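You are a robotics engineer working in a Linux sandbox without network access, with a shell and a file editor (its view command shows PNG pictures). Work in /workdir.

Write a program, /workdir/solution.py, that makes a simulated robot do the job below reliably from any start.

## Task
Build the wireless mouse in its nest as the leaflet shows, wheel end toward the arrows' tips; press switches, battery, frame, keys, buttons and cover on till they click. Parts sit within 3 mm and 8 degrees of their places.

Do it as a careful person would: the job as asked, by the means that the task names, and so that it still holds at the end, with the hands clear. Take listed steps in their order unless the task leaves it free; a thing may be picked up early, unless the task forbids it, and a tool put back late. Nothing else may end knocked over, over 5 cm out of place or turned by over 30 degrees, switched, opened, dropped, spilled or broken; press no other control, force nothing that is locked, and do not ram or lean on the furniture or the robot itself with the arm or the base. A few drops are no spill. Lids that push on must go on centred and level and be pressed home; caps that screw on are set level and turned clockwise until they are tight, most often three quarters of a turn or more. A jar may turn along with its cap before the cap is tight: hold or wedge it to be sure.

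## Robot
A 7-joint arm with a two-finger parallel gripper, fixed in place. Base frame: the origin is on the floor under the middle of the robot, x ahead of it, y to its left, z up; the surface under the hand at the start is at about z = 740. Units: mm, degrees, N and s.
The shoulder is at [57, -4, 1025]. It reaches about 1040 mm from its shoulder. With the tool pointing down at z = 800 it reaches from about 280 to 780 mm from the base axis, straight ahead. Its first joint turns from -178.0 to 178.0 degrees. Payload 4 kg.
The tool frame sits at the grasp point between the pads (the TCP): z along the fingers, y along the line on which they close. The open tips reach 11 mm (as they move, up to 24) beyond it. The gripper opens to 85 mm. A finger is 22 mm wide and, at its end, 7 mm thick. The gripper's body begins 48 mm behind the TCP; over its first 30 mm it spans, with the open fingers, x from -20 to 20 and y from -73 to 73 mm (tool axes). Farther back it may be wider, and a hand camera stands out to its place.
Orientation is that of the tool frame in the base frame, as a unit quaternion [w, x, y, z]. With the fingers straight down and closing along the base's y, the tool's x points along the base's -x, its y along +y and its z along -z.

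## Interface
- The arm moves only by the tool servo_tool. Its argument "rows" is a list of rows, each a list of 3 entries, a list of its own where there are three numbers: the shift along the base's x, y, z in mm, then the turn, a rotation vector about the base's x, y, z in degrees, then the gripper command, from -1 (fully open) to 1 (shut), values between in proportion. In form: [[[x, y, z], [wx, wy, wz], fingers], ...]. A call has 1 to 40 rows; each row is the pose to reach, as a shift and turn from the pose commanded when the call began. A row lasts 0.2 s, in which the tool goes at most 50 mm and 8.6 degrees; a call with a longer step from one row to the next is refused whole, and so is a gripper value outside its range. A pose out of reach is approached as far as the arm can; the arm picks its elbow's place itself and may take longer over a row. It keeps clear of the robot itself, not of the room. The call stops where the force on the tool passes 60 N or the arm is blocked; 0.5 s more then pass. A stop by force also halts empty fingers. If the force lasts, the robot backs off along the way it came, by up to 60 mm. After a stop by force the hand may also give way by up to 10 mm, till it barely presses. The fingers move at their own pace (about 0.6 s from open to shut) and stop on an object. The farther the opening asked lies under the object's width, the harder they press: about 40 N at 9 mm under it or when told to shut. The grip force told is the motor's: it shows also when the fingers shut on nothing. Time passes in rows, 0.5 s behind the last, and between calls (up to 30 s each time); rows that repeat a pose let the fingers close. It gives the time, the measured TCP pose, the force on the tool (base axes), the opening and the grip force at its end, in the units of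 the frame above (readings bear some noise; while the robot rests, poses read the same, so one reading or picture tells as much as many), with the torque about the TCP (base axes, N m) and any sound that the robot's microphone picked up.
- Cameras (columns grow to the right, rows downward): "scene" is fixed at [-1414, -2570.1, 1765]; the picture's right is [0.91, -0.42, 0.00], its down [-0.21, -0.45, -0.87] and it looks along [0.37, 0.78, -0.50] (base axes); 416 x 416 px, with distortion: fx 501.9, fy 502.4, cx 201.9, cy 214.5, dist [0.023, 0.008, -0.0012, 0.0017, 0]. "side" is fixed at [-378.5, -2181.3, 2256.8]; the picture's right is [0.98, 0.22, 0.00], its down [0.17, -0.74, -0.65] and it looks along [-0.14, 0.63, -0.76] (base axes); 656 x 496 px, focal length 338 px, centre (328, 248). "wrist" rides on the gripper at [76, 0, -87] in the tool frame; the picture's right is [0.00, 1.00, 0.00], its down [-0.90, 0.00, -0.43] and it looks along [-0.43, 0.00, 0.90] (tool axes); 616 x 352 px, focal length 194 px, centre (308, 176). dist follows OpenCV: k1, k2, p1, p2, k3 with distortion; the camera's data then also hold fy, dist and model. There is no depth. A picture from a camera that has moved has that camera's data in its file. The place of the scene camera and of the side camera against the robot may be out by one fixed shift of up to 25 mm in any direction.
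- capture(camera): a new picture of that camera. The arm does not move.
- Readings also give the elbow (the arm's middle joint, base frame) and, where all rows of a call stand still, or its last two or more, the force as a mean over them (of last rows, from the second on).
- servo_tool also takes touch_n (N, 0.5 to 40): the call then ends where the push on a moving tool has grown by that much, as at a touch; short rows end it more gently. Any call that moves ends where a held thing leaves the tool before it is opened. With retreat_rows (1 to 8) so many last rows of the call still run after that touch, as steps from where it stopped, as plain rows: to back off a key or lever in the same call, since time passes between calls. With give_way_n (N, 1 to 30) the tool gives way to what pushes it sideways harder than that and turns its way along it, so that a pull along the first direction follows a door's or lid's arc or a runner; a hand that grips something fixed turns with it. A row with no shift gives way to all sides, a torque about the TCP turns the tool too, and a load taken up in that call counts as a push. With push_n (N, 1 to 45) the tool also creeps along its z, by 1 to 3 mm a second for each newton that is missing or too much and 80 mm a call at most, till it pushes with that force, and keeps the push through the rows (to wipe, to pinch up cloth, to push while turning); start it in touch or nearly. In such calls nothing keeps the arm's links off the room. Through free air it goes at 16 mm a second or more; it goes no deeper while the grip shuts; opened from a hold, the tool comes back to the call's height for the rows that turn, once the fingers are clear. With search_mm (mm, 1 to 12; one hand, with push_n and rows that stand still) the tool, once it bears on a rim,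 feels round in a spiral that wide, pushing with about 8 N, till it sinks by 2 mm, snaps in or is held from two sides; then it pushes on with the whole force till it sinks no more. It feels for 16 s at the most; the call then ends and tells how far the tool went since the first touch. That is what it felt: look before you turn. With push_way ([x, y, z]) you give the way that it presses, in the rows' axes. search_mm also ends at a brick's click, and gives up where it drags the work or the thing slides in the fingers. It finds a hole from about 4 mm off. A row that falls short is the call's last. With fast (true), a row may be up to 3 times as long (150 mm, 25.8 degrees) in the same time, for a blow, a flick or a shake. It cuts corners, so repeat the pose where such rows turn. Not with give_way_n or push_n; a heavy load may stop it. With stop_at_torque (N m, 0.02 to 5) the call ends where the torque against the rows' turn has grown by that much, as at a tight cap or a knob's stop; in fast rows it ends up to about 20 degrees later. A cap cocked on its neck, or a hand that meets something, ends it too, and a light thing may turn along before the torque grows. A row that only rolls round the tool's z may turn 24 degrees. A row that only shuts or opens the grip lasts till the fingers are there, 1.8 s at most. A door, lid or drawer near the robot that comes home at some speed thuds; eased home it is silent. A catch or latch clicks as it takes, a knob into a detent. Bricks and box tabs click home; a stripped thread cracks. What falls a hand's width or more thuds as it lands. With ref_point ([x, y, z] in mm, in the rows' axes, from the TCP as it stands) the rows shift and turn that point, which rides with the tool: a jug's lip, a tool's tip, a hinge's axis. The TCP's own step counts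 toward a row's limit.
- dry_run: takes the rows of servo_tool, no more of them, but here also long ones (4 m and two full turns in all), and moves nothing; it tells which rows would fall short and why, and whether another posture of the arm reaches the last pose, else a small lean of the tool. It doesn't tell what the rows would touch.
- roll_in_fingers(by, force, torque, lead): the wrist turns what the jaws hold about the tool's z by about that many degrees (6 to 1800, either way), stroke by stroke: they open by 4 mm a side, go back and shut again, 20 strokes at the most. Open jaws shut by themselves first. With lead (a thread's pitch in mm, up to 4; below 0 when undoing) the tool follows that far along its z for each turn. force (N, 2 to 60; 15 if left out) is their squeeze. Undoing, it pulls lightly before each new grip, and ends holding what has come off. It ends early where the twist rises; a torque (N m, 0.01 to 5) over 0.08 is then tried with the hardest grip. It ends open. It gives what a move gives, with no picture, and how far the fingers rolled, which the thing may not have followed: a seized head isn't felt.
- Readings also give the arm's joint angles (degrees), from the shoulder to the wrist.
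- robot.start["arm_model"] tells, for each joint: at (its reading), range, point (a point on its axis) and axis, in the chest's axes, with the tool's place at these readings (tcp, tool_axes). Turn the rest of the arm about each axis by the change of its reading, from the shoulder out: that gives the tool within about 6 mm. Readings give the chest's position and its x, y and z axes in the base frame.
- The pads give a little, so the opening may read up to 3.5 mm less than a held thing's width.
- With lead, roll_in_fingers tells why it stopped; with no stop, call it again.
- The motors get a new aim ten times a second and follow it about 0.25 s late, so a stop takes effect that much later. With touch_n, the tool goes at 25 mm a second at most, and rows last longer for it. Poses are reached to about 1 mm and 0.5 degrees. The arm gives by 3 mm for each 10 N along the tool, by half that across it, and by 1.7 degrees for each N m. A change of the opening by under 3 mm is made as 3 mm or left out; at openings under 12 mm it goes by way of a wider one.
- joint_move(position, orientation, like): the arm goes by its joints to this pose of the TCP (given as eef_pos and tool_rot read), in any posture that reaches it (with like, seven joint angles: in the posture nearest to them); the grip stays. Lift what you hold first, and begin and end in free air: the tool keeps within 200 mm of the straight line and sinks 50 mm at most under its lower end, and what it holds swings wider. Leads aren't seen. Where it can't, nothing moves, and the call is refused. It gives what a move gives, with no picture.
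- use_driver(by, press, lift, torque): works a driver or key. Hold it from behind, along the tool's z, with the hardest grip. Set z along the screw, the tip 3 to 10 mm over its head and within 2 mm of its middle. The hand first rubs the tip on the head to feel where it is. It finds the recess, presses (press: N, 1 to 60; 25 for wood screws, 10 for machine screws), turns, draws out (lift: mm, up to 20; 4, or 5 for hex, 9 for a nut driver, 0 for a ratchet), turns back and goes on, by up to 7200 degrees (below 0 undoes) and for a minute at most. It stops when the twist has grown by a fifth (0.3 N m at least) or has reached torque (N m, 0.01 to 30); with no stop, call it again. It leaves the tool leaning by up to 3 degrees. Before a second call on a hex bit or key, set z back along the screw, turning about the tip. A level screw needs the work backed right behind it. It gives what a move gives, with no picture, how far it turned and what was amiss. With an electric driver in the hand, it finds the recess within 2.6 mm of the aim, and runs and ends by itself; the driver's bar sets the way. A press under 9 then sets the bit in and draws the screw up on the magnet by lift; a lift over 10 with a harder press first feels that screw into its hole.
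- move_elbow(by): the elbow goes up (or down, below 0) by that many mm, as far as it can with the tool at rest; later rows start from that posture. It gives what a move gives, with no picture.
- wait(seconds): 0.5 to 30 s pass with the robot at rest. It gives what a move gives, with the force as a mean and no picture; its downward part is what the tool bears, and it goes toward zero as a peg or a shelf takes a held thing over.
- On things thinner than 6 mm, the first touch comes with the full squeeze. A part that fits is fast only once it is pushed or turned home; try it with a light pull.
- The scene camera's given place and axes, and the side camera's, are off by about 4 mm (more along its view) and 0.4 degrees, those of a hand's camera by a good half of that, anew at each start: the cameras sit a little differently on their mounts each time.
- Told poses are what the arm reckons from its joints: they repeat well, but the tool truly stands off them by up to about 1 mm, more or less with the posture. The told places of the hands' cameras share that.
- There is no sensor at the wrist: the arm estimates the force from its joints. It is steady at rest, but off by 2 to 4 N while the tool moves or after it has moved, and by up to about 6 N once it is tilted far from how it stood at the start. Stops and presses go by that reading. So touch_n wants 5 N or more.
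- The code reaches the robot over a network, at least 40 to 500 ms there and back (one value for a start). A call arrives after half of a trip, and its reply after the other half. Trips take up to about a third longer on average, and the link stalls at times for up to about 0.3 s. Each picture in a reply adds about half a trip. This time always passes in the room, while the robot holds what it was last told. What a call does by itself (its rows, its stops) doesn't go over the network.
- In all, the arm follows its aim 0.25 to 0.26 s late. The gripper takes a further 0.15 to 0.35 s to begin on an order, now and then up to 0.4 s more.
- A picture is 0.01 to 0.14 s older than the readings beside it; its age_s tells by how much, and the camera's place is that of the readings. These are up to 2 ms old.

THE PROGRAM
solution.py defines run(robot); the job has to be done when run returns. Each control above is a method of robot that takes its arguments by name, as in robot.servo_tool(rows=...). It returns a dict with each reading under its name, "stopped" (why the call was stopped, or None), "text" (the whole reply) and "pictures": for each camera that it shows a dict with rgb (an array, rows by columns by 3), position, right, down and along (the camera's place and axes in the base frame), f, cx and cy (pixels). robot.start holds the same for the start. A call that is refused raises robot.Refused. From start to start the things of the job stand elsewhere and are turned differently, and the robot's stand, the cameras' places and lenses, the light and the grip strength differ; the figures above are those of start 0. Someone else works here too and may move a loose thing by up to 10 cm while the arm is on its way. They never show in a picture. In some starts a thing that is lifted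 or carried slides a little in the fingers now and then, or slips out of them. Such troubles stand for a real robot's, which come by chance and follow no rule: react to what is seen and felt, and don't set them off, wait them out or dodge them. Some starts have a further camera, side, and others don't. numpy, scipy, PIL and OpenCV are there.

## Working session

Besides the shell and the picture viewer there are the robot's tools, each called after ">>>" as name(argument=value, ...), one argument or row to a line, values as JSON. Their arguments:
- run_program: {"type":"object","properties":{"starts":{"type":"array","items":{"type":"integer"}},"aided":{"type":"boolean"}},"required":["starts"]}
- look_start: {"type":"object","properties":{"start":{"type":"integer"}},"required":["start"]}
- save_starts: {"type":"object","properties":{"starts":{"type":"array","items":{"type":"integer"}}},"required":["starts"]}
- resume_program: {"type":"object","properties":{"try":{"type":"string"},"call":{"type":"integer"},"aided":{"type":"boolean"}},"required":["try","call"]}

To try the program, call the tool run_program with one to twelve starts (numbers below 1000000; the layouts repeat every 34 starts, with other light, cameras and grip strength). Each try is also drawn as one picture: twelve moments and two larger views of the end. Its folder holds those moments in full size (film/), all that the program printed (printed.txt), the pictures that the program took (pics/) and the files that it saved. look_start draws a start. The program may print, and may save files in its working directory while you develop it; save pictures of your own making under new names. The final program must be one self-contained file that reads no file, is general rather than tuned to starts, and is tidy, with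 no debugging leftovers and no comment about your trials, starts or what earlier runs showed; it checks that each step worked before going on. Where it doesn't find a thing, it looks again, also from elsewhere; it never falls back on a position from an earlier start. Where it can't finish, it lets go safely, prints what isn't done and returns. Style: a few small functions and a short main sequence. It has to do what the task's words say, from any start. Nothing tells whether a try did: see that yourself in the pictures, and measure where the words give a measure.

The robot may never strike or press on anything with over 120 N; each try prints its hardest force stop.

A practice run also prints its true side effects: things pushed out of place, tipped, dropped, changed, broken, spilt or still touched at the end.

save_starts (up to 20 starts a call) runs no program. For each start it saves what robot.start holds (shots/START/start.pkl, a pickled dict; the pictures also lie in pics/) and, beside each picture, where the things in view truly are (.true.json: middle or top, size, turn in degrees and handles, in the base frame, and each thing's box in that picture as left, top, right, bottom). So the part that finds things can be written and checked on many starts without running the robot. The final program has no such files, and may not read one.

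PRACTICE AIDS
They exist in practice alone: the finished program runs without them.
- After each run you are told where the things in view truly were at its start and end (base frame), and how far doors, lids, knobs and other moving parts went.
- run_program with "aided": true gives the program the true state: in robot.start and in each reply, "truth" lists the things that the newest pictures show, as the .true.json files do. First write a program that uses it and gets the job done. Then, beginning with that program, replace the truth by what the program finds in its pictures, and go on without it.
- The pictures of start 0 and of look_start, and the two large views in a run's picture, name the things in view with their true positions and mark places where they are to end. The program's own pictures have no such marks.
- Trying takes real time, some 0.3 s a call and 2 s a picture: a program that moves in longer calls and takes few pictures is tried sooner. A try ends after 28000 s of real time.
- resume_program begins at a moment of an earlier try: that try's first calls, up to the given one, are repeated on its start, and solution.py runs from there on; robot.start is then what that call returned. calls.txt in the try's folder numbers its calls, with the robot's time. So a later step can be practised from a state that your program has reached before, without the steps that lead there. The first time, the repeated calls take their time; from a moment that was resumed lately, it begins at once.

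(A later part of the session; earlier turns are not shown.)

```bash
cd /workdir && cat src/d_parts.py src/e_arm.py
```

```text
# ---------------------------------------------------------------- the parts (x right, y to the wheel end, z from the foot)

def inset(outline, by):
    sides = np.roll(outline, -1, 0) - outline
    inward = sides[:, ::-1] * [-1, 1] / np.linalg.norm(sides, axis=1)[:, None]
    before = np.roll(inward, 1, 0)
    return outline + by * (inward + before) / (1 + (inward * before).sum(1))[:, None]


def grip(x, y, z, heading, width, lean=0.0):
    """A hold on a part: the pose of the middle of the finger tips, and the part's width there."""
    return hand(x, y, z, heading, lean), width


class Part:
    """signs: ranges of its blob's length, width, hue, vividness and brightness on the table.

    hold: the grip for fitting it; others: further grips, for moving it on the table.
    comes: the turn and the height at which it is laid out; falls: the turns by which it may lie besides.
    turns: the turns about z after which it is the same.
    spot: for a box with a white spot on its top, how far to the sides of the middle the spot has ended,
    and the turns after which the box differs by that spot alone.
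    """

    def __init__(self, name, shape, signs, hold, others, comes=((), 0), falls=(), turns=(0,), spot=None):
        self.name, self.shape, self.signs = name, shape, np.reshape(signs, (-1, 5, 2))
        self.hold, self.others, self.turns, self.spot = hold, others, turns, spot
        self.size = np.ptp(shape.corners, axis=0)
        self.middle = shape.corners.min(0) + self.size / 2
        self.rests = [raised(self.resting(turn(*comes[0])), comes[1]), *(self.resting(turn(*angles)) for angles in falls)]

    def resting(self, pose):
        """The pose, shifted so that the part's middle is over the origin and its lowest corner at zero."""
        return shift(*-apply(pose, self.middle)[:2], -apply(pose, self.shape.corners)[:, 2].min()) @ pose

    def resembles(self, signs):
        return ((self.signs[..., 0] <= signs) & (signs <= self.signs[..., 1])).all(1).any()


OUTLINE = both_sides([[7.6, -57], [16.6, -53], [23.6, -46.3], [27.7, -35.2], [29, -18.2], [28.65, 0], [27.9, 20],
                      [26.9, 37], [23.1, 47.4], [17.5, 54], [7.9, 56.3]])
NEST = Shape(marks=[level(rect(0, 0, 103.1, 154.9), 0)]
             + [level([[s * 41 - 6, 24], [s * 41 + 6, 24], [s * 41, 44.1]], 0) for s in SIDES])
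POCKETS = [(0, -3.7, 20.6, 14.8, 5.4), (0, -21.5, 36.6, 13.9, 7.1)] + [(x, -37.1, 10.8, 10.6, 7.3) for x in (-14, 0, 14)]
BOTTOM = Part(
    "bottom",
    Shape(hollow=[np.r_[level(OUTLINE, 0, 7), level(inset(OUTLINE, 2.5), 10.4)]],
          sharp=[box(s * 16.45, 24.3, 2.3, 33.9, 2.4, 7.8) for s in SIDES] + [box(s * 8, 33.3, 5.5, 7.4, 2.4, 18) for s in SIDES],
          marks=[level(rect(x, y, w + 2.2, l + 2.2), top) for x, y, w, l, top in POCKETS]),
    [96, 125, 48, 66, 15, 40, 0.3, 0.55, 0, 0.76], grip(0, -5, 1.5, 90, 57.6), [grip(0, 33.3, 9, 0, 7.4)])
LENS = Part(
    "lens", Shape(sharp=[box(0, 0, 19.9, 13.8, 0, 3.6), box(0, 0, 9.7, 7.4, 3.6, 12.5)]),
    [12, 29, 9, 23, 15, 40, 0.25, 0.55, 0.95, 3], grip(0, 0, 6.8, 0, 7.4),
    [grip(0, 0, 0.8, 0, 13.8), grip(0, 0, 0.8, 90, 19.9)], falls=[(110,), (0, 120), (180,)], turns=(0, 180))
BOARD = Part(
    "board",
    Shape(sharp=[box(-13.45, -5, 10.8, 13.8, 1.6, 9.2), box(14.55, -5, 6.9, 12, 1.6, 6.8)],
          smooth=[box(x, y, 8.25, 15.07, 1.6, 3.7) for x, y in ((-16.4, 17), (16.4, 17), (0, -5))],
          marks=[level(both_sides([[19.5, -27], [21, -25.5], [21, 26.8], [11.2, 26.8], [11.2, 3.4]]), 1.2),
                 level(rect(0, -19, 12.4, 10), 1.6)] + [level(disc(s * 16.4, -21, 1.8, 8), 1.6) for s in SIDES]),
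    [62, 84, 55, 72, 0, 22, 0.3, 0.6, 0.7, 3], grip(-17, -5, 5, 0, 13.8), 
    [grip(-13.45, -5, 4.5, 0, 13.8), grip(-13.45, -8, 4.5, 90, 10.8)], comes=((), 12), falls=[()])
SWITCH = Part(
    "switch", Shape(sharp=[box(0, 0, 5.9, 12.6, 0, 7)]),
    [6, 24, 5, 18, -6, 14, 0.6, 3, 0, 3], grip(0, 0, 2.6, 0, 12.6), [grip(0, 0, 1, 90, 5.9)],
    comes=((0, 90), 0), falls=[(), (90,)], turns=(0, 180), spot=(2.7, [(0, 180)]))
WHEEL = Part(
    "wheel", Shape(smooth=[apply(turn(y=90), level(disc(0, 0, radius, 24), -half, half)) for radius, half in ((12.9, 3.4), (1.5, 9))]),
    [[41, 60, 39, 53, -8, 22, 0.3, 0.65, 0.8, 1.8], [16, 38, 8, 32, -20, 25, 0.3, 0.7, 0.3, 3]],
    grip(0, 0, 4.5, 90, 6.8), [grip(0, 0, -2, 0, 25.8)],
    comes=((), 5.7), falls=[(), (0, 64)], turns=(0, 180))
WEIGHT = Part(
    "weight", Shape(sharp=[level(disc(0, 0, 4.8, 20), 0, 13.8)]),
    [8, 28, 8, 17, -70, -22, 0.3, 1, 0, 3], grip(3, 0, 8.7, 0, 9.8), [grip(0, 0, 4, 0, 9.8)],
    falls=[(0, 90)], turns=range(0, 360, 30))
BATTERY = Part(
    "battery", Shape(smooth=[box(0, 0, 35.2, 12.6, 0, 12.5)], marks=[level(rect(0, 0, 22.1, 8.1), 12.5)]),
    [12, 50, 11, 32, 50, 100, 0.4, 1.3, 0, 3], grip(0, 0, 8.8, 90, 35.2), [grip(0, 0, 2, 0, 12.6)],
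    falls=[(180,), (0, 90)], turns=(0, 180), spot=(5.3, [(90,), (180,), (270,)]))
FRAME = Part(
    "frame",
    Shape(smooth=[level(OUTLINE, 0, 11.6), level(both_sides([[18.6, 51], [17.5, 54], [7.9, 56.3]]), 8.6, 15.4)],
          sharp=[box(0, 7.5, 10, 23.5, 11.6, 15)],
          marks=[level(both_sides([[12.5, -43.4], [15.7, -42.1], [16.9, -39], [16.9, -15.7], [15.7, -12.6], [12.5, -11.3]]), 11.6),
                 level(rect(0, 33.4, 9.3, 28.2), 11.6)]),
    [98, 128, 54, 70, 15, 40, 0.3, 0.55, 0.7, 1.4], grip(0, -3, 2, 90, 57.6), [grip(0, -50.2, 2, 0, 13.6)])
KEY = Part(
    "key", Shape(sharp=[box(0, 0, 6.7, 8.6, 0, 15.1)]),
    [7, 27, 6, 20, -22, -6, 0.45, 1.6, 0, 3], grip(0, -5.5, 8, 90, 6.7), [grip(0, 0, 3, 0, 8.6)],
    comes=((0, 90), 0), falls=[(), (90,)], turns=(0, 180), spot=(2.7, [(0, 180)]))
BUTTON_TOP = np.array([[11.8, -27.8, 15.8], [10.3, -14.8, 15.3], [11.8, -0.6, 10], [11.5, 15, 6.5], [11.5, 27.8, 3],
                       [-4.2, 27.4, 3.8], [-7.3, 24.2, 3.4], [-9.7, 14.8, 3.1], [-10.6, -6.1, 3.9], [-11.45, -27.9, 5.2],
                       [-0.4, -27.8, 12.3]])
LEFT, RIGHT = (Part(
    name, Shape(smooth=[np.r_[BUTTON_TOP, BUTTON_TOP * [1, 1, 0]] * [s, 1, 1]]),
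    [49, 74, 18, 38, 12, 40, 0.3, 0.55, 1.3, 4], grip(0, 0, -0.9, 0, 55.6), [grip(0, -10, 0, 90, 22.6)])
    for name, s in (("left button", 1), ("right button", -1)))
COVER = Part(
    "cover",
    Shape(smooth=[np.r_[level(both_sides([[7.55, -26.2], [16.3, -22.4], [22.8, -15.8], [27.5, -4], [29.1, 12.4], [28.6, 26.5]]), 0, 5.1),
                        both_sides([[4, 26.2, 16.5], [12.2, 26.2, 14.9], [21.8, 26.2, 10.8], [4, 10, 16.6], [13, 10, 14.5],
                                    [21, 10, 10.5], [4, -3, 14.5], [13, -3, 12.5], [7.2, -15.4, 11.5]])]]),
    [49, 70, 45, 60, 15, 40, 0.3, 0.55, 1.2, 4], grip(0, 13, 0.8, 90, 58), [grip(0, 0, 0.8, 0, 52.7)])
PARTS = [BOTTOM, LENS, BOARD, SWITCH, WHEEL, WEIGHT, BATTERY, FRAME, KEY, LEFT, RIGHT, COVER]


def upright(pose):
    return pose[2, 2] > 0.95


ON_TABLE = [3, 3, 0.01, 0.01, 0.01, 8]     # how far a fit may shift and turn a part
ANYHOW = [3, 3, 3, 12, 12, 8]


def around(point, radius):
    """Points all about this one, on its level."""
    grid = np.stack(np.meshgrid(*[np.arange(-radius, radius + 0.1, 1.5)] * 2, [0]), -1).reshape(-1, 3)
    return point + grid[np.linalg.norm(grid, axis=1) <= radius]


def search(part, rests, views, points, spread=ON_TABLE):
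    """Tries the part in these rests, turned every way, at each of the points; gives the best pose, and how well it fits."""
    middle, guesses = points.mean(0), []
    for rest in rests:
        poses = [at(*middle, yaw) @ rest for yaw in np.linspace(0, 360, int(1.3 * part.size.max()) + 12, endpoint=False)]
        merits = np.array([sum(view.agreement(part.shape, pose, points - middle) for view in views) for pose in poses])
        best = merits.max(1)
        peaks = [k for k in np.argsort(-best) if best[k] >= np.take(best, [k - 1, k + 1], mode="wrap").max()]
        guesses += [(best[k], shift(*points[merits[k].argmax()] - middle) @ poses[k]) for k in peaks[:4]]
    guesses.sort(key=lambda guess: -guess[0])

    def explained(found):
        return (found[1] - 0.15) * sum(len(part.shape.edges(apply(inv(found[0]), view.camera[:3, 3]))[0]) for view in views) ** 0.7

    return max((fit(part.shape, pose, views, spread) for _, pose in guesses[:24]), key=explained)


# ---------------------------------------------------------------- the arm

def told_pose(reading):
    pose = shift(*reading["eef_pos"])
    pose[:3, :3] = Rotation.from_quat(np.roll(reading["tool_rot"], -1)).as_matrix()
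    return pose


def told_camera(picture):
    pose = shift(*picture["position"])
    pose[:3, :3] = Rotation.from_matrix(np.stack([picture[k] for k in ("right", "down", "along")], 1)).as_matrix()
    return pose


class Arm:
    """Moves the tool by way of (radius, bearing, height, twist, lean) about the first joint, and takes pictures."""

    def __init__(self, robot):
        self.robot, self.reading = robot, robot.start
        model = robot.start["arm_model"]
        joints = np.array(model["point"]) + robot.start["chest position"]
        self.shoulder = np.r_[joints[0, :2], joints[1, 2]]
        self.span = np.linalg.norm(joints[3] - joints[1]) + np.linalg.norm(joints[5] - joints[3])
        self.hand_length = np.linalg.norm(np.subtract(model["tcp"], model["point"][5]))
        self.aim, self.twist, self.fingers = self.tool, 0.0, -1.0
        self.mount, self.offsets, self.clicked = MOUNT, [], False
        self.part, self.held = None, None       # what the fingers hold, and its pose in the tool frame

    @property
    def tool(self):
        return told_pose(self.reading)

    @property
    def gap(self):
        return self.reading["finger_gap"]

    def polar(self, pose):
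        out = pose[:2, 3] - self.shoulder[:2]
        heading = bearing([-pose[1, 1], pose[0, 1]])
        lean = rotvec(turn(x=180) @ turn(z=-heading) @ pose)
        return np.array([np.linalg.norm(out), bearing(out), pose[2, 3], wrap(heading - bearing(out)), *lean])

    def unpolar(self, radius, angle, z, twist=0.0, *lean):
        return at(*self.shoulder[:2], 0, angle) @ at(radius, 0, z, twist) @ turn(x=180) @ turn(*lean)

    def reaches(self, pose):
        wrist, out = apply(pose, [0, 0, -self.hand_length]) - self.shoulder, pose[:2, 3] - self.shoulder[:2]
        return wrist[:2] @ out > 250 * np.linalg.norm(out) and 290 < np.linalg.norm(wrist) < self.span - 12

    def path(self, poses, pace=45.0):
        """Even steps from the present aim through these poses, each with its twist."""
        here, steps = self.polar(self.aim), []
        here[3] = self.twist + wrap(here[3] - self.twist)
        for pose in poses:
            there = self.polar(pose)
            if abs(wrap(there[3] - here[3])) < 15:
                there[3] = here[3] + wrap(there[3] - here[3])
            change = there - here
            length = np.linalg.norm([change[0], np.radians(change[1]) * max(here[0], there[0]), change[2]])
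            count = int(max(length / pace, np.hypot(change[1] + change[3], np.linalg.norm(change[4:])) / 7.5)) + 1
            steps += [(self.unpolar(*point), point[3]) for point in np.linspace(here, there, count + 1)[1:]]
            here = there
        return steps

    def take_note(self, reading):
        """Keeps a call's reading; tells why the call stopped, if it did."""
        self.reading = reading
        self.clicked |= "snap" in str(reading.get("heard"))
        if reading["stopped"]:
            self.aim = self.tool
        if self.part and ("left the tool" in str(reading["stopped"]) or self.gap < 2):
            self.part = self.held = None
            raise Slip("it slipped out of the fingers")
        return reading["stopped"]

    def servo(self, steps, **options):
        """One call along these steps; tells why it stopped, if it did."""
        rows = [[(pose - self.aim)[:3, 3].tolist(), rotvec(pose @ inv(self.aim)).tolist(), self.fingers] for pose, _ in steps]
        self.aim, self.twist = steps[-1]
        stopped = self.take_note(self.robot.servo_tool(rows=rows, **options))
        miss = np.r_[(self.tool - self.aim)[:3, 3], rotvec(self.tool @ inv(self.aim))]
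        if np.linalg.norm(miss) < 3:
            self.aim = nudged(self.aim, 0.25 * miss)
        if (stopped and not options) or (np.linalg.norm(miss) > 3 and not options.get("touch_n") and len(steps) > 3) or extra(self.reading): log("    servo", list(options.values()), miss[:3], (self.reading["stopped"] or "")[:45], self.reading["wrist_force"], self.gap, extra(self.reading) or "")
        return stopped

    def go(self, *poses, pace=45.0):
        """Moves through free air and comes to rest."""
        for way in (poses, poses[-1:]):
            steps = self.path(way, pace)
            for first in range(0, len(steps), 20):
                some = steps[first:first + 20]
                if self.servo(some + some[-1:] * 2):
                    raise Trouble(self.reading["stopped"])
            if np.linalg.norm((self.tool - poses[-1])[:3, 3]) < 3.5:
                return
            self.aim = self.tool
        raise Trouble("the arm fell short")

    def feel(self, pose, force, pace=1.0):
        """Moves slowly toward the pose; tells whether it met something on the way."""
        pace = max(pace, np.linalg.norm((pose - self.aim)[:3, 3]) / 36)
        steps = self.path([pose], pace)
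        return bool(self.servo(steps + steps[-1:] * 2, touch_n=force))

    def land(self, pose):
        """Comes to rest right on the pose: the joints stick, so it may take a few approaches."""
        for _ in range(5):
            self.go(pose, pace=6)
            if apart(self.tool, pose) < 0.35:
                break
            self.go(raised(pose, 4))

    def open(self, gap):
        self.fingers = float(np.clip(1 - gap / 42.5, -1, 1))
        self.servo([(self.aim, self.twist)] * 3)

    def swing(self, pose):
        """Goes to a pose well over the table by the joints, ending with the elbow up and the wrist unrolled."""
        _, angle, _, twist, _, lean, _ = self.polar(pose)
        for _ in range(3):
            try:
                stopped = self.take_note(self.robot.joint_move(
                    position=pose[:3, 3].tolist(), like=[angle, 35, 0, 105, 0, 45 - 1.9 * lean, twist],
                    orientation=np.roll(Rotation.from_matrix(pose[:3, :3]).as_quat(), 1).tolist()))
            except self.robot.Refused:
                log("    NOTE swing refused")
                self.go(raised(self.aim, 45))
                continue
            self.aim, self.twist = self.tool, twist
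            if stopped:
                raise Trouble(stopped)
            return
        self.go(pose)

    def raise_elbow(self):
        if abs(self.reading["joint angles"][2]) > 45 and abs(self.polar(self.aim)[5]) < 20:
            was = self.reading["joint angles"]
            self.take_note(self.robot.move_elbow(by=300))
            log("    elbow", was, self.reading["joint angles"], (self.tool - self.aim)[:3, 3])

    def view(self, picture=None):
        """A new view. The camera's told pose is finer than the tool's, but has an offset of its own."""
        picture = picture or self.robot.capture(camera="wrist")["pictures"]["wrist"]
        tool = told_camera(picture) @ inv(MOUNT)
        self.offsets.append((tool - self.tool)[:3, 3])
        held = apply(self.held, self.part.shape.corners) if self.part else None
        return View(picture, shift(*-np.median(self.offsets, 0)) @ tool, self.mount, self.gap, held)
```

```bash
cd /workdir && cat src/f_bench.py src/h_fit.py
```

```text
# ---------------------------------------------------------------- the bench

CELL = 4
CELLS = np.stack(np.meshgrid(np.arange(-100, 1200, CELL), np.arange(-1000, 1100, CELL), indexing="ij"), -1)
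HAND = np.array([(0, 0, 5, 22), (0, 35, -15, 30), (0, -35, -15, 30), (0, 42, -55, 33), (0, -42, -55, 33), (0, 0, -100, 45),
                 (72, 25, -95, 28), (72, -25, -95, 28), (0, 0, -170, 52), (0, 0, -240, 52), (0, 0, -310, 60)], float)


def cell(layer, points):
    """A map's values at these points."""
    index = np.clip(np.rint((points[..., :2] - CELLS[0, 0]) / CELL).astype(int), 0, np.array(layer.shape) - 1)
    return layer[index[..., 0], index[..., 1]]


def room(blocked):
    """How far each cell is from a blocked one."""
    return CELL * cv2.distanceTransform((~blocked).astype(np.uint8), cv2.DIST_L2, 5)


def spot_nest(view, z):
    """The nest's rough pose, from its two orange arrows on a light plate; None if it doesn't show."""
    red, green, blue = np.moveaxis(view.rgb, -1, 0)
    _, _, stats, middles = cv2.connectedComponentsWithStats(((red > 1.22 * blue) & (red > 1.12 * green) & (red > 90)).astype(np.uint8))
    arrows = view.ground(middles[1:][stats[1:, 4] >= 3], z)
    inside = level(list(itertools.product(np.linspace(-44, 44, 5), np.linspace(-70, 70, 7))), 0)
    around = level([p for p in itertools.product(range(-60, 61, 20), range(-88, 89, 22)) if abs(p[0]) == 60 or abs(p[1]) == 88], 0)
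    best, nest = 0.6, None
    for a, b in itertools.permutations(arrows, 2):
        if abs(np.linalg.norm(b - a) - 82) < 6:
            pose = at(*(a + b) / 2, bearing(b - a)) @ shift(y=-30.7)
            light = view.read(view.thing & (view.rgb.min(2) > 80), apply(pose, inside)).mean()
            merit = light * (1 - view.read(view.thing, apply(pose, around)).mean())
            if merit > best:
                best, nest = merit, pose
    return nest


class Bench:
    """What is known of the table: the nest, where parts were seen, what is bare, and what has been fitted."""

    def __init__(self, arm):
        self.arm, self.table = arm, 740.2
        self.bare = np.zeros(CELLS.shape[:2], bool)
        self.ever_bare = self.bare.copy()
        self.sightings = []     # (middle, size and colour) of things on the mat
        self.left = []          # (part, point) where the hand has put one down or lost one
        self.failed = []        # poses of the tool in which it didn't get hold of a part
        self.fitted = []        # the steps that are done
        self.nest = self.headroom = self.reference = self.edges = None

    def look(self):
        """Takes a picture and brings the map and the sightings up to date."""
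        view, points = self.arm.view(), self.points()
        shown = view.read(view.open, points) & (view.slant(points) < 1.25)
        bare = ~view.read(view.thing, points)
        self.bare[shown] = bare[shown]
        self.ever_bare |= shown & bare
        nest = [] if self.edges is None else [np.r_[self.edges, apply(self.nest, NEST.corners - [0, 0, 10])]]
        view.things = [(middle, signs) for middle, signs in view.blobs(self.table + 6, nest) if kinds(signs)]
        crowded = cv2.dilate((view.thing | ~view.open).astype(np.uint8), np.ones((9, 9))) > 0
        self.sightings = [(middle, signs) for middle, signs in self.sightings if view.read(crowded, middle)
                          and all(np.linalg.norm(middle - new) > 15 for new, _ in view.things)] + view.things
        return view

    def points(self):
        return np.dstack([CELLS, np.full(self.bare.shape, self.table)])

    def find_nest(self):
        arm = self.arm
        self.nest = spot_nest(arm.view(arm.robot.start["pictures"]["wrist"]), self.table + 10)
        arm.swing(arm.unpolar(430, 0, self.table + 300))
        for radius, angle in itertools.product((520, 600), (0, 45, -45, 22, -22)):
            if self.nest is None:
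                arm.go(arm.unpolar(radius, angle, self.table + 300))
                self.nest = spot_nest(arm.view(), self.table + 10)
        if self.nest is None:
            raise Trouble("the nest wasn't found")

    def survey(self, turned=0):
        """Looks the table over in three arcs, and learns where tall things stand."""
        arm = self.arm
        radius, angle = arm.polar(self.nest)[:2]
        arcs = ((360, 12, (-51, -17, 17, 51)), (490, 12, (50, 25, 0, -25, -50)),
                (np.clip(radius + 50, 580, 660), 22, (-42, -21, 0, 21, 42)))
        for reach, lean, angles in arcs:
            for side in angles:
                self.travel(arm.unpolar(reach, angle + side + turned, self.table + 210, 0, 0, lean, 0))
                self.look()
        behind = apply(inv(self.nest), self.points())[..., 1] > -100
        unseen = ~self.ever_bare & behind
        self.headroom = room(unseen & (room(room(~unseen) > 80) < 115))

    def calibrate(self):
        """Finds how the camera sits on the tool, and the nest's exact pose, from views all round the nest."""
        arm, views = self.arm, []
        for heading, back, height in ((0, 50, 55), (90, 25, 80), (90, 70, 48), (180, 50, 55), (260, 25, 80), (260, 55, 48)):
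            self.travel(self.nest @ turn(z=heading) @ hand(-back, 0, height, 0))
            views.append(arm.view())

        def scene(values):
            mount = MOUNT @ shift(*values[6:9]) @ turn(*values[9:])
            return [(view, view.tool @ mount, shape, pose, ()) for view in views
                    for shape, pose in ((NEST, nudged(self.nest, values)), (view.fingers, view.tool))]

        values, score = align(scene, [20, 20, 0.3, 0.01, 0.01, 20, 5, 5, 8, 1, 1, 1], (12, 9, 7, 5, 3, 2, 1.5, 1.25, 1.25))
        if score < 0.5:
            raise Trouble("the camera couldn't be calibrated on the nest")
        arm.mount, self.nest = MOUNT @ shift(*values[6:9]) @ turn(*values[9:]), nudged(self.nest, values)
        self.table = self.nest[2, 3] - 10
        log("calib", values, score, self.nest[:3, 3])

    def clear(self, pose):
        """Whether the hand, in this pose, is clear of the leaflets, which lean away from the robot."""
        balls = apply(pose, HAND[:, :3])
        lean = 0.6 * (balls[:, 2:] - self.table) * self.nest[:3, 1]
        return self.headroom is None or np.all(cell(self.headroom, balls - lean) > HAND[:, 3] + 4)

    def allows(self, pose):
        """Whether the hand can come down to this pose."""
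        return all(self.arm.reaches(p) and self.clear(p) for p in (pose, raised(pose, 40)))

    def travel(self, goal):
        """Moves to the goal over the things on the table, and round the leaflet if need be."""
        arm = self.arm
        arm.raise_elbow()
        below = tip_depth(arm.gap) + (12 if arm.part else 0)
        height = max(self.table + 48 + below, min(arm.aim[2, 3], goal[2, 3]))
        start, end = (raised(pose, max(0, height - pose[2, 3])) for pose in (arm.aim, goal))
        for back in (0, 40, 80, 140, 220):
            drawn = [shift(*-back * self.nest[:3, 1]) @ pose for pose in (start, end)]
            drawn = [new if arm.reaches(new) else old for new, old in zip(drawn, (start, end))]
            poses = [start, *drawn, end, goal] if back else [start, end, goal]
            if all(self.clear(pose) for pose, _ in arm.path(poses, 25)[:-1] if apart(pose, start) > 5 < apart(pose, end)):
                return arm.go(*poses, pace=32 if arm.part else 45)
        raise Trouble("there is no clear way")

    def overview(self):
        """Two views of the whole nest, always from the same places."""
        self.arm.open(85)
        return [self.travel(self.nest @ hand(-44, y, 56, 0)) or self.look() for y in (-55, 20)]

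    def remember(self, views):
        """Keeps what the nest looks like now, and where the edges of the things in it run."""
        self.reference, self.edges = views, np.vstack([apply(pose, shape.points) for shape, pose in self.bodies()])

    def on_nest(self, points):
        return (abs(apply(inv(self.nest), points))[..., :2] < [50, 76]).all(-1)

    def bodies(self, nest=None):
        """The shapes and poses of the nest and of what is fitted in it."""
        nest = self.nest if nest is None else nest
        return [(NEST, nest)] + [(step.part.shape, nest @ step.place) for step in self.fitted]


def kinds(signs):
    return [part for part in PARTS if part.resembles(signs)]


# ---------------------------------------------------------------- fitting parts

class Step:
    """A part's place in the mouse.

    entry: how high over its place it may meet its guides; lodged: how high over it it is surely in them.
    press: where the shut finger tips press it home.
    """

    def __init__(self, part, place, entry, lodged, press=None, hold=None, play=4.0):
        self.part, self.place, self.entry, self.lodged = part, shift(*place), entry, lodged
        self.press, self.hold, self.play = press, hold or part.hold, play


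STEPS = [
    Step(BOTTOM, (0, 0, 0), 10, 2.5, play=10),
    Step(LENS, (0, -3.5, 2.4), 3, 1.2),
    Step(BOARD, (0, 15.55, 7.8), 10.5, 2),
    Step(SWITCH, (-0.3, 10.9, 9.4), 3, 3.3, hand(4.5, 0, 6.5, 0), grip(3, 0, 3, 0, 12.6), play=3),
    *(Step(SWITCH, (s * 16.45, 32.8, 9.4), 3, 1.8, hand(s * 6.5, 0, 6.5, 0), play=3) for s in SIDES),
    Step(WHEEL, (0, 33.5, 16.3), 14, 1.4),
    *(Step(WEIGHT, (x, -36.6, 2.4), 5, 2.5) for x in (-14, 0, 14)),
    Step(BATTERY, (0, -21.7, 2.4), 5, 2.8, hand(0, 2, 12.2, 90)),
    Step(FRAME, (0, 0, 7.7), 23, 2.8, hand(0, 5, 15, 90), play=10),
    *(Step(KEY, (0, y, 19.9), 4, 2.2, hand(0, -5, 15.1, 90)) for y in (13.3, 2)),
    Step(LEFT, (-17.05, 23.8, 19.5), 10, 5.2, hand(-2, 8, 10.3, 0)),
    Step(RIGHT, (17.05, 23.8, 19.5), 10, 5.2, hand(2, 8, 10.3, 0)),
    Step(COVER, (0, -30.9, 19.5), 5, 3.5, hand(0, 5, 16.3, 0), play=10),
]


def mouse_pose(bench, *views):
    """The pose of the nest with all that is fitted in it, as these views show it."""
    arm = bench.arm
    held = [(arm.part.shape, views[0].tool @ arm.held)] if arm.part else []

    def scene(values):
        bodies = bench.bodies(nudged(bench.nest, values))
        return [(view, view.camera, *body, bodies + held) for view in views for body in bodies if body[0] is not BOTTOM.shape]

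    values, score = align(scene, [0.5, 0.5, 0.01, 0.01, 0.01, 0.4], (2.5, 2, 1.5, 1.25))
    log("  base", (inv(bench.nest) @ nudged(bench.nest, values))[:3, 3], values[5], score)
    return nudged(bench.nest, values)


def insert(bench, step):
    """Sets the held part into its guides, feeling for them if it lands on a rim."""
    arm = bench.arm
    for _ in range(2):
        bench.travel(raised(bench.nest @ step.place @ inv(arm.held), max(step.entry, 10) + 14))
        seat = mouse_pose(bench, look_at_held(bench)) @ step.place
        goal = seat @ inv(arm.held)
        if step.part is COVER:
            arm.go(*(seat @ shift(0, -2.5, z) @ inv(arm.held) for z in (20, step.entry + 1.5)), pace=8)
        arm.land(raised(goal, step.entry + 1.5))
        arm.clicked = False
        arm.feel(raised(goal, -4), 6)
        log("  DEPTH", (inv(seat) @ arm.tool @ arm.held)[:3, 3])
        if (arm.tool - goal)[2, 3] > step.lodged:
            arm.servo([(arm.aim, arm.twist)] * 2, push_n=8, search_mm=3)
            arm.aim = arm.tool
            log("  NOTE SEARCH", (inv(seat) @ arm.tool @ arm.held)[:3, 3], arm.reading["stopped"])
        if arm.clicked or (arm.tool - goal)[2, 3] <= step.lodged:
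            let_go(arm, step.hold[1] + step.play)
            return arm.go(raised(arm.aim, 24), pace=6)
        arm.go(raised(arm.aim, step.entry + 4), pace=6)
    raise Trouble("it won't go into its place")


def press(arm, tips):
    """Presses with the shut fingers, up to three times, till there is a click."""
    tool = tips @ shift(z=-tip_depth(0))
    arm.open(0)
    for force in (32, 32, 38):
        arm.go(raised(tool, max(25, (arm.aim - tool)[2, 3])), raised(tool, 7))
        arm.feel(raised(tool, -6), 6)
        top = (arm.tool - tool)[2, 3]
        arm.feel(raised(arm.aim, -30), force)
        height = (arm.tool - tool)[2, 3]
        log("  TOP", top, (arm.tool - tool)[:3, 3], "CLICK" if arm.clicked else "NOCLICK")
        arm.go(raised(tool, 25), pace=8)
        if arm.clicked:
            return
    if abs(height) > 0.7:
        raise Trouble("it doesn't click")


def check_seated(bench, step):
    """Makes sure that the part lies in its place, and presses it home if it has to click; gives the last views."""
    views = bench.overview()
    seat = mouse_pose(bench, *views) @ step.place
    pose, score = fit(step.part.shape, seat, views, [3, 3, 2, 0.01, 0.01, 8], bench.bodies())
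    log("  SEAT", (inv(seat) @ pose)[:3, 3], rotvec(inv(seat) @ pose)[2], score, truth(step.part, pose))
    if bench.arm.clicked:
        return views
    if score < 0.25 or apart(pose, seat) > 3 or abs(rotvec(inv(seat) @ pose)[2]) > 8:
        raise Trouble("it isn't in its place")
    if step.press is None:
        return views
    press(bench.arm, seat @ step.press)
    views = bench.overview()
    pose, score = fit(step.part.shape, seat, views, [3, 3, 2, 0.01, 0.01, 8], bench.bodies())
    log("  HOME", (inv(seat) @ pose)[:3, 3], rotvec(inv(seat) @ pose)[2], score, truth(step.part, pose))
    return views


def withdraw(bench):
    """Opens the hand, and takes it up and out of a steep lean."""
    arm = bench.arm
    let_go(arm, min(85, arm.gap + 8))
    arm.go(raised(arm.aim, 25), pace=8)
    if arm.polar(arm.aim)[5] > 40:
        radius, angle = arm.polar(arm.aim)[:2]
        arm.go(raised(arm.aim, max(0, bench.table + 130 - arm.aim[2, 3])))
        arm.swing(arm.unpolar(min(radius - 30, 620), angle, bench.table + 130))


def recover(bench, part):
    """After a mishap: sees to it that the part is on the table, and gives the point about which it should be."""
    arm = bench.arm
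    if arm.part:
        arm.go(raised(arm.aim, 20), pace=8)
    else:
        bench.left.append((part, np.r_[arm.tool[:2, 3], bench.table]))
        withdraw(bench)
        if not (found := examine_nest(bench, part)):
            return bench.left[-1][1]
        pose, view = found
        take(bench, easiest(bench, view, part, pose, moving_holds(part, pose), range(-45, 46, 15)), view)
    set_down(bench, np.clip(arm.polar(arm.aim)[5], -30, TIPPED))
    return bench.left[-1][1]


def install(bench, step):
    log("==", step.part.name, "call", REC.n)
    for attempt in range(9):
        try:
            pick_up(bench, step.part, step.hold, recover(bench, step.part) if attempt else None)
            sabotage(bench, step)
            insert(bench, step)
            views = check_seated(bench, step)
            bench.fitted.append(step)
            return bench.remember(views)
        except Trouble as trouble:
            log("  TROUBLE", REC.n, trouble, "t", bench.arm.reading["clock"], "in nest", (inv(bench.nest) @ bench.arm.tool)[:3, 3])
    raise Missing("gave up")


def build(bench, first=0):
    for k, step in enumerate(STEPS):
        if k >= first and k < LAST:
            checkpoint(bench, k)
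            install(bench, step)


def run(robot):
    bench = Bench(Arm(robot))
    bench.find_nest()
    bench.survey()
    bench.calibrate()
    bench.remember(bench.overview())
    build(bench)
```

```bash
cd /workdir && cat src/g_handle.py src/dev.py; cat mk.sh o.sh
```

```text
# ---------------------------------------------------------------- finding loose parts

def overlook(bench, point, slant=0):
    """A close view from above a point of the table, or from one side with this slant."""
    outward = bearing(point - bench.arm.shoulder)
    for lean, twist, side in itertools.product((0, 12, -12, 25, -25, 38, 50), (0, 30, -30, 60, -60), SIDES):
        tool = hand(0, 0, 0, outward + twist, lean)
        eye = at(*point[:2], bench.table + 160, outward + twist) @ shift(-160 * np.tan(np.radians(lean - 8)), 160 * side * slant)
        tool = shift(*(eye - tool @ MOUNT)[:3, 3]) @ tool
        tool = raised(tool, max(0, bench.table + 62 - tool[2, 3]))
        if bench.allows(tool):
            bench.arm.open(85) if bench.arm.gap < 40 else None
            bench.travel(tool)
            return bench.look()
    raise Trouble("it can't be looked at")


def silhouette(view, part, pose, margin):
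    return covered(view.thing.shape, [view.project(apply(pose, part.shape.corners))], margin)


def shows_colour(view, part, pose):
    """Whether a brightly coloured part's own colour shows where it would be in this pose."""
    v, u = np.nonzero(silhouette(view, part, pose, 0) & view.open)
    return part.signs[0, 3, 1] < 1 or len(u) > 9 and part.resembles(view.signs(u, v, pose[2, 3] + 6))


def examine(bench, part, point, lost=False):
    """Looks closely for the part about a point of the table; gives its pose and the view, or None.

    It is sought at the blobs that resemble it and, if it was lost there, all about the point.
    A second view is taken if the first leaves a doubt, or if the part may have fallen over.
    """
    views = [view := overlook(bench, point)]
    blobs = [middle for middle, signs in view.things if part.resembles(signs) and np.linalg.norm(middle - point) < 50]
    places = [(middle, 14) for middle in sorted(blobs, key=lambda middle: np.linalg.norm(middle - point))]
    for middle, radius in places + [(point, 50)] if lost else places or [(point, 14)]:
        points = around(np.r_[middle[:2], bench.table], radius)
        pose, score = search(part, part.rests[:1], [view], points)
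        disturbed = part.rests[1:] and any(kind is part and np.linalg.norm(middle - left) < 110 for kind, left in bench.left)
        if score < 0.42 or disturbed or not shows_colour(view, part, pose):
            views = views if views[1:] else [view, overlook(bench, point, 0.55)]
            pose, score = search(part, part.rests, views, points)
        twin = {LEFT: RIGHT, RIGHT: LEFT}.get(part)
        least = search(twin, twin.rests, views, points)[1] if twin else 0
        coloured = any(shows_colour(each, part, pose) for each in views)
        log("  examine", part.name, radius, len(views), score, coloured, pose[:3, 3], bearing(pose[:, 1]) - 90, pose[2, 2], truth(part, pose))
        if score > max(least, 0.31 if blobs and radius < 50 else 0.38) and coloured and not bench.on_nest(pose[:3, 3]):
            view.others = view.thing & ~silhouette(view, part, pose, 3)
            return right_way_round(bench, part, pose, view) if part.spot else pose, view
    return None


def changes(bench, view, before):
    """A mask of the largest patch in which the nest looks other than before."""
    pixels = np.indices(view.size).T.reshape(-1, 2)
    points = view.ground(pixels, bench.nest[2, 3] + 4).reshape(*view.thing.shape, 3)
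    old, near = before.read(before.colour, points), np.ones((3, 3))
    change = np.maximum(view.colour - 1.08 * cv2.dilate(old, near), 0.92 * cv2.erode(old, near) - view.colour).max(2)
    dazzled = np.minimum(view.rgb, before.read(before.rgb, points)).min(2) > 205
    changed = (change > 0.06) & ~dazzled & bench.on_nest(points)
    changed = cv2.morphologyEx(changed.astype(np.uint8), cv2.MORPH_OPEN, np.ones((2, 2)))
    _, labels = cv2.connectedComponents(cv2.dilate(changed, np.ones((9, 9))))
    return (changed > 0) & (labels == np.bincount(labels[changed > 0], minlength=1).argmax())


def examine_nest(bench, part):
    """Looks for the part where the nest has changed since the last step; gives its pose and a view, or None."""
    views = bench.overview()
    masks = [changes(bench, view, before) for view, before in zip(views, bench.reference)]
    log("  changed", [mask.sum() for mask in masks])
    if min(mask.sum() for mask in masks) < 50:
        return None
    rays = np.array([[view.ground(np.argwhere(mask)[:, ::-1], bench.nest[2, 3] + z).mean(0) for z in range(3, 50)]
                     for view, mask in zip(views, masks)])
    middle = rays[:, np.linalg.norm(rays[0] - rays[1], axis=1).argmin()].mean(0)
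    feet = np.unique(np.maximum(middle[2] - np.arange(0, 8 + part.size[2], 2.5), bench.nest[2, 3]))
    points = np.vstack([around(np.r_[middle[:2], z], 2 + part.size.max() / 4) for z in feet])
    for view, mask in zip(views, masks):
        view.open &= cv2.dilate(mask.astype(np.uint8), np.ones((int(part.size.max() / 2) + 3,) * 2)) > 0
        view.others = np.zeros_like(mask)
    rests = [part.resting(turn(*tilt) @ rest) for rest in part.rests for tilt in ((), (20,), (-20,), (0, 20), (0, -20))]
    pose, score = search(part, rests, views, points, ANYHOW)
    outlines = np.array([silhouette(view, part, pose, 0) & view.open for view in views])
    overlap = (outlines & masks).sum() / (outlines | masks).sum()
    log("  on nest", score, overlap, apply(inv(bench.nest), middle), apply(inv(bench.nest) @ pose, part.middle), bearing(pose[:, 1]) - 90, pose[2, :3], truth(part, pose))
    return (pose, views[0]) if score > 0.3 and overlap > 0.35 else None


def locate(bench, part):
    """Finds a loose part of this kind, the one nearest to the nest first; looks the table over again if need be."""
    for turned in (6, -6, None):
        tried = []
        while points := [middle for middle, signs in bench.sightings if part.resembles(signs)
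                         and all(np.linalg.norm(middle - old) > 20 for old in tried)]:
            tried.append(min(points, key=lambda point: np.linalg.norm(point - bench.nest[:3, 3])))
            if found := examine(bench, part, tried[-1]):
                return found
        if turned is not None:
            log("  NOTE survey")
            bench.survey(turned)
    for kind, point in bench.left:
        if kind is part and (found := examine(bench, part, point, lost=True)):
            return found
    raise Missing("it is nowhere to be seen")


def whiteness(view, part, pose):
    """How much the middle of the part's top stands out white."""
    points = np.array([[(x, s * part.spot[0], part.size[2] + 0.2) for s in (-1, 0, 1)] for x in np.linspace(-1, 1, 5)])
    if (view.camera - pose)[:3, 3] @ pose[:3, 2] < part.size[2] + 10:
        return 0
    pale = cv2.remap(view.colour.min(2), view.project(apply(pose, points)).astype(np.float32), None, cv2.INTER_LINEAR)
    return np.mean(pale[:, 1] - pale[:, ::2].max(1))


def right_way_round(bench, part, pose, view):
    """Finds the face of a box that has the white spot, from the sides too; if none shows it, it is underneath."""
    ways = [pose @ shift(*part.middle) @ turn(*angles) @ shift(*-part.middle) for angles in [(), *part.spot[1]]]
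    white = np.array([whiteness(view, part, way) for way in ways])
    for k in np.argsort(-white):
        tools = [hand(*apply(pose, part.middle)[:2], bench.table + 55, bearing(ways[k][:3, 2]) + off) for off in (0, 40, -40)]
        tool = next(filter(bench.allows, tools), None)
        if white.max() < 0.15 and abs(ways[k][2, 2]) < 0.5 and tool is not None:
            bench.travel(tool)
            view = bench.look()
            white[k] = whiteness(view, part, fit(part.shape, ways[k], [view], ON_TABLE)[0])
    log("  white", white)
    return ways[np.argmax(white + [0.15 * (way[2, 2] < -0.5) for way in ways])]


# ---------------------------------------------------------------- taking parts and putting them down

class Grasp:
    """A hold on a part that lies in this pose: the fingers come to it askew by some degrees, open by some play."""

    def __init__(self, part, pose, hold, skew=0, play=12):
        self.part, self.pose, self.hold, self.skew, self.play = part, pose, hold, skew, play
        self.gap = min(85, hold[1] + play + min(24, part.size.max()) * np.sin(np.radians(abs(skew))))

    def tool(self, pose):
        return nudged(pose @ self.hold[0], [0, 0, 0, 0, 0, self.skew]) @ shift(z=-tip_depth(self.hold[1]))

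    def crowding(self, bench, view):
        """How many points of the fingers would come down on other things, and of the mouse would be in their way."""
        tool, tip = self.tool(self.pose), tip_depth(self.gap)
        soles = apply(tool, [(x, s * (self.gap / 2 + out), tip - back) for x in (-11, -5, 0, 5, 11)
                             for s in SIDES for out, back in ((1, 0), (4, 0), (8, 0), (8, 8), (14, 11))])
        low = soles[:, 2] < bench.table + 12
        soles[:, 2] = bench.table + 3
        x, y, z = apply(inv(tool), bench.edges).T
        swept = (abs(x) < 11) & (abs(y) > self.hold[1] / 2) & (abs(y) < self.gap / 2 + np.where(z < tip - 8, 15, 7.5))
        return view.read(view.others, soles)[low].sum() + 10 * np.sum(swept & (z < tip_depth(self.hold[1]))) ** 0.5

    def effort(self, bench, view):
        tool = self.tool(self.pose)
        _, _, _, twist, _, lean, _ = bench.arm.polar(tool)
        tried = sum(np.linalg.norm((tool - old)[:3] * [12, 12, 12, 1]) < 4 for old in bench.failed)
        return 5 * self.crowding(bench, view) + 40 * tried + 2 * abs(self.skew) + abs(lean) / 3 + abs(twist) / 30 - self.play


def easiest(bench, view, part, pose, holds, skews=(0,)):
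    """The easiest way to take a part by one of these holds, or None if the arm can take none."""
    grasps = [Grasp(part, pose, hold, skew, play) for hold in holds for skew in skews for play in (12, 8, 5)]
    best = min((grasp for grasp in grasps if bench.allows(grasp.tool(pose))), key=lambda grasp: grasp.effort(bench, view), default=None)
    if best: log("  grasp skew", best.skew, "play", best.play, "crowd", best.crowding(bench, view), bench.arm.polar(best.tool(pose))[[0, 3, 5]], best.hold[1])
    return best


def take(bench, grasp, above):
    """Looks at the part once more from just over it, then grips and lifts it."""
    if not grasp:
        raise Missing("it is out of reach")
    arm, part, pose, width = bench.arm, grasp.part, grasp.pose, grasp.hold[1]
    arm.open(grasp.gap)
    bench.travel(raised(grasp.tool(pose), 26))
    view = bench.look()
    seen, score = fit(part.shape, pose, [view], ON_TABLE)
    if score < 0.35 or apart(seen, pose) > 3:
        raise Trouble("it has been moved")
    pose, _ = fit(part.shape, pose, [above, view], [3, 3, 0.5, 0.01, 0.01, 8], reaches=(2, 1.5, 1.25))
    goal = grasp.tool(pose)
    bench.failed.append(goal)
    arm.feel(goal, 7, pace=3)
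    if arm.tool[2, 3] - goal[2, 3] > 1.6:
        raise Trouble("the fingers met something")
    arm.open(0)
    miss = (inv(arm.tool) @ goal)[:3, 3]
    log("  grip t", arm.reading["clock"], arm.gap, width, miss, "hover", score, (seen - pose)[:3, 3])
    if not width - 4 < arm.gap < width + 2.5:
        raise Trouble("the fingers missed it")
    bench.failed.pop()
    arm.part, arm.held = part, shift(miss[0], 0, miss[2] + tip_depth(width)) @ inv(grasp.hold[0])
    arm.go(raised(goal, 22), pace=8)


def look_at_held(bench):
    """A view, with the held part's pose in the fingers brought up to date; it must not have slid far."""
    arm, view = bench.arm, bench.look()
    pose = view.tool @ arm.held
    seen, score = fit(arm.part.shape, pose, [view], [2, 0.3, 0.1, 0.3, 0.3, 2], axes=view.tool)
    tilted, other = max((fit(arm.part.shape, view.tool @ shift(z=21) @ turn(y=12 * s) @ shift(z=-20) @ arm.held, [view],
                             [3, 0.3, 3, 0.3, 8, 2], axes=view.tool) for s in SIDES), key=lambda found: found[1])
    new = inv(view.tool) @ seen
    b = inv(view.tool) @ tilted, other
    log("  held", (new - arm.held)[:3, 3], rotvec(new @ inv(arm.held)), score, "slid", (b[0] - arm.held)[:3, 3], rotvec(b[0] @ inv(arm.held))[1], b[1], truth(arm.part, seen))
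    if score < 0.3 or apart(seen, pose) > 2.2 or (other > score + 0.2 and np.linalg.norm(rotvec(inv(seen) @ tilted)) > 7):
        raise Trouble("it has slid in the fingers")
    arm.held = new
    return view


def let_go(arm, gap):
    arm.part = arm.held = None
    arm.open(gap)


def free_spot(bench, lean):
    """The tool's pose for putting the held part down with this lean, where the table is bare under the whole hand."""
    arm, part, space = bench.arm, bench.arm.part, room(~bench.bare)
    spots = bench.points()[::4, ::4][(space > part.size.max() / 2 + 26)[::4, ::4] & (bench.headroom > 130)[::4, ::4]]
    spots = spots[abs(np.linalg.norm(spots[:, :2] - arm.shoulder[:2], axis=1) - 505) < 165]
    spots = spots[np.argsort(np.linalg.norm(spots - (arm.aim + bench.nest)[:3, 3] / 2, axis=1))]
    for twists in ((0, 25, -25), (55, -55, 85, -85)):
        for spot, twist in itertools.product(spots, twists):
            tool = hand(0, 0, 0, bearing(spot - arm.shoulder) + twist, lean)
            corners = apply(tool @ arm.held, part.shape.corners)
            tool = shift(*spot - np.r_[corners.mean(0)[:2], corners[:, 2].min()]) @ tool
            balls = apply(tool, HAND[:, :3])
            if (bench.allows(tool) and bench.allows(raised(tool, 65))
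                    and np.all((cell(space, balls) > HAND[:, 3]) | (balls[:, 2] - HAND[:, 3] > bench.table + 22))):
                log("  spot", spot, twist, lean)
                return tool
    raise Trouble("there is no free spot to put it")


def set_down(bench, lean):
    """Puts the held part on a free spot, with the fingers leaning that much, and notes where it is."""
    arm, tool = bench.arm, free_spot(bench, lean)
    radius, angle = arm.polar(tool)[:2]
    upright_over, leaning_over = arm.unpolar(radius - 30, angle, bench.table + 130), raised(tool, 105)
    if lean > 25:
        bench.travel(upright_over)
        arm.swing(leaning_over)
    bench.travel(raised(tool, 25))
    arm.feel(raised(tool, 4), 5, pace=4) or arm.feel(raised(tool, -4), 5)
    bench.left.append((arm.part, apply(arm.tool @ arm.held, arm.part.middle)))
    let_go(arm, arm.gap + 12)
    arm.go(raised(arm.aim, 15), pace=8)
    if lean > 25:
        arm.go(leaning_over)
        arm.swing(upright_over)


# ---------------------------------------------------------------- standing parts up, and fetching them into reach

def turned_holds(part, holds):
    """These holds, on every side of the part that looks the same."""
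    return [(turn(z=angle) @ tips, width) for tips, width in holds for angle in part.turns]


def tipping_holds(part, pose, table):
    """Holds with the pads' corners by which a lying part is tipped over, so that its top comes up."""
    lean = -12 if part is KEY else 0
    corners = apply(pose, part.shape.corners)
    for axis, side in itertools.product((0, 1), SIDES):
        way = side * np.cross(pose[:3, axis], [0, 0, 1])
        if abs(pose[2, axis]) < 0.2 and way @ pose[:3, 2] > -0.1:
            face = corners[abs(part.shape.corners - part.middle)[:, axis] > part.size[axis] / 2 - 0.3].mean(0)
            for cover in np.arange(4, 0, -0.25):
                corner = np.r_[(face - cover * way)[:2], max(face[2] - cover, table + 0.7 - 21.4 * np.sin(np.radians(lean)))]
                tips = hand(*corner, bearing(way), lean) @ shift(x=10.7)
                if apply(hand(0, 0, 0, 0, TIPPED) @ shift(x=10.7) @ inv(tips), corners)[:, 2].min() < -1.8:
                    break
            yield inv(pose) @ tips, part.size[axis]


def moving_holds(part, pose):
    """Holds for moving a part as it lies, with the fingers leaning more and more."""
    if pose[2, 2] > 0.85:
        holds = turned_holds(part, [*part.others, part.hold])[::max(1, len(part.turns) // 4)]
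    else:
        middle, heights = apply(pose, part.middle), apply(pose, part.shape.corners)[:, 2]
        holds = [(inv(pose) @ hand(*middle[:2], z, bearing(pose[:3, axis]) + 90), part.size[axis])
                 for z in (max(heights.min() + 0.8, middle[2] - 5), heights.max() - 3.8 if part.spot else middle[2] - 1.5)
                 for axis in range(3) if abs(pose[2, axis]) < 0.5 and part.size[axis] < 70]
    for (tips, width), flip, lean in itertools.product(holds, (0, 180), range(-30, 61, 10)):
        corner = np.copysign(10.7, lean)
        for along in (-corner * (1 - abs(lean) / 40) + off for off in ([0] if lean else [0, 7, -7])):
            yield tips @ turn(z=flip) @ shift(x=along) @ turn(y=lean) @ shift(x=corner), width


TIPPED = 68     # the greatest lean at which the hand puts a part down


def pick_up(bench, part, hold, near=None):
    """Finds a part, stands it up or fetches it if need be, and takes it by this hold."""
    arm = bench.arm
    for _ in range(5):
        pose, view = (near is not None and examine(bench, part, near, lost=True)) or locate(bench, part)
        holds = turned_holds(part, [hold]) if upright(pose) else tipping_holds(part, pose, bench.table)
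        grasp = direct = easiest(bench, view, part, pose, holds)
        if not direct or direct.crowding(bench, view):
            fetch = easiest(bench, view, part, pose, moving_holds(part, pose), (0, 12, -12, 24, -24))
            if fetch and (not direct or fetch.crowding(bench, view) < direct.crowding(bench, view)):
                grasp = fetch
        take(bench, grasp, view)
        if grasp is direct and upright(pose):
            arm.held = arm.held @ grasp.hold[0] @ inv(hold[0])
            return look_at_held(bench)
        rise = np.degrees(np.arccos(np.clip(pose[2, 2], -1, 1))) if grasp is direct else 0
        set_down(bench, min(TIPPED, arm.polar(grasp.tool(pose))[5] + rise))
        near = bench.left[-1][1]
    raise Trouble("it couldn't be brought into a position to take it")


# ---- development wrapper
import pickle as _pk, builtins as _b, traceback as _tb
_out = None
def log(*x):
    global _out
    if _out is None: _out = open('out.txt', 'w')
    _out.write(' '.join(str(np.round(v, 2)) if isinstance(v, (float, np.ndarray, np.floating)) else str(v) for v in x) + '\n'); _out.flush()
np.set_printoptions(suppress=True, precision=2, linewidth=200)
RESUME = None
LAST = 99
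DROP = {}
def sabotage(bench, step):
    k = STEPS.index(step); arm = bench.arm
    if DROP.get(k):
        DROP[k] -= 1
        rng = np.random.default_rng(int(arm.reading['clock'] * 10))
        goal = bench.nest @ shift(rng.uniform(-28, 28), rng.uniform(-50, 50), 42 + rng.uniform(0, 10)) @ turn(z=rng.uniform(-60, 60)) @ inv(arm.held)
        bench.travel(goal); let_go(arm, arm.gap + 15); arm.servo([(arm.aim, arm.twist)] * 3)
        raise Slip('DROPPED')
class Rec:
    def __init__(s, r):
        s._r = r; s.start = r.start; s.Refused = r.Refused; s.n = 0; s.f = open('rec.pkl', 'wb'); s.truth = r.start.get('truth')
        _pk.dump(('start', {}, s.start), s.f)
    def __getattr__(s, name):
        def call(**kw):
            out = getattr(s._r, name)(**kw); s.n += 1
            if out.get('truth') is not None: s.truth = out['truth']
            _pk.dump((name, kw, out), s.f); s.f.flush()
            return out
        return call
def checkpoint(bench, k):
    a = {n: v for n, v in vars(bench.arm).items() if n != 'robot'}
    b = {n: v for n, v in vars(bench).items() if n != 'arm'}
    b['fitted'] = None; b['left'] = [(p.name, l) for p, l in bench.left]
    b['reference'] = [{n: (v.astype(np.float16) if n in ('rgb', 'colour') else v) for n, v in vars(r).items() if n in ('rgb', 'colour', 'focal', 'centre', 'size', 'tool', 'camera')} for r in bench.reference]
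    _pk.dump((k, a, b), open('ck_%d.pkl' % REC.n, 'wb'))
def resumed():
    k, a, b = _pk.load(open('/workdir/runs/%s/ck_%d.pkl' % RESUME, 'rb'))
    REC.n = RESUME[1]
    for _ in range(REC.n): _pk.dump(('skip', {}, {}), REC.f)
    arm = Arm.__new__(Arm); vars(arm).update(a); arm.robot = REC; arm.clicked = False
    bench = Bench(arm); vars(bench).update(b)
    bench.fitted = STEPS[:k]
    if isinstance(b['reference'], list):
        bench.reference = [View.__new__(View) for _ in range(2)]
        for r, o in zip(bench.reference, b['reference']): vars(r).update(o); r.rgb = r.rgb.astype(np.float32); r.colour = r.colour.astype(np.float32)
    else: bench.remember(bench.overview())
    bench.left = [l for l in bench.left if isinstance(l, tuple)]; bench.left = [(PARTS[[p.name for p in PARTS].index(n)], l) for n, l in bench.left]
    log('####'); build(bench, k)
_run = run
def run(robot):
    global REC
    REC = Rec(robot)
    try: resumed() if RESUME else _run(REC)
    except (Exception, SystemExit): log(_tb.format_exc()); print(_tb.format_exc()[-150:])
_NM={'bottom':'mouse bottom','lens':'sensor lens','board':'mouse board','switch':'micro switch','wheel':'scroll wheel','weight':'brass weight','battery':'battery pack','frame':'mouse frame','key':'speed key','left button':'left mouse button','right button':'right mouse button','cover':'palm cover'}
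def truth(part, pose):
    c = apply(pose, (part.shape.corners.min(0) + part.shape.corners.max(0)) / 2)
    T = [t for t in (REC.truth or []) if t['name'] == _NM[part.name]]
    if not T: return 'T-'
    t = min(T, key=lambda t: np.linalg.norm(c - t['centre']))
    return 'T%s y%.0f t%s z%s' % (np.round(c - t['centre'], 1), wrap(bearing(pose[:, 1]) - 90 - t['yaw']), t['tilt'], t['foot_top_z'])
def extra(r):
    known = ('stopped', 'text', 'clock', 'eef_pos', 'tool_rot', 'wrist_force', 'moment', 'finger_gap', 'grasp_force', 'joint angles', 'elbow', "joints allow a turn about the tool's z of", 'chest position', 'chest axes', 'truth', 'pictures')
    return [(k, v) for k, v in r.items() if k not in known and not k.startswith(('stopped in', 'mean force', 'stops so'))] + [l for l in r['text'].split('\n') if l.split(':')[0] not in r]
#!/bin/bash
# R="016_start5,160" X="DROP={3:1}" ./mk.sh [extra.py] : R resumes from a checkpoint, X = extra statement
cd /workdir; cat src/[a-k]_*.py $@ src/dev.py > solution.py
[ -n "$R" ] && echo "RESUME = ('${R%,*}', ${R#*,})" >> solution.py
[ -n "$X" ] && echo "$X" >> solution.py
python -c "import solution"
#!/bin/bash
# o.sh [from-pattern] : the last run's log
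cd /workdir; cat $(ls -d runs/* | tail -1)/out.txt | awk "/${1:-.}/{p=1} p" | sed 's/np.float64//g; s/np.int64//g; s/stopped in row/row/; s/: the force on the tool chang[a-z ]*/ touch/' | cut -c1-220
```

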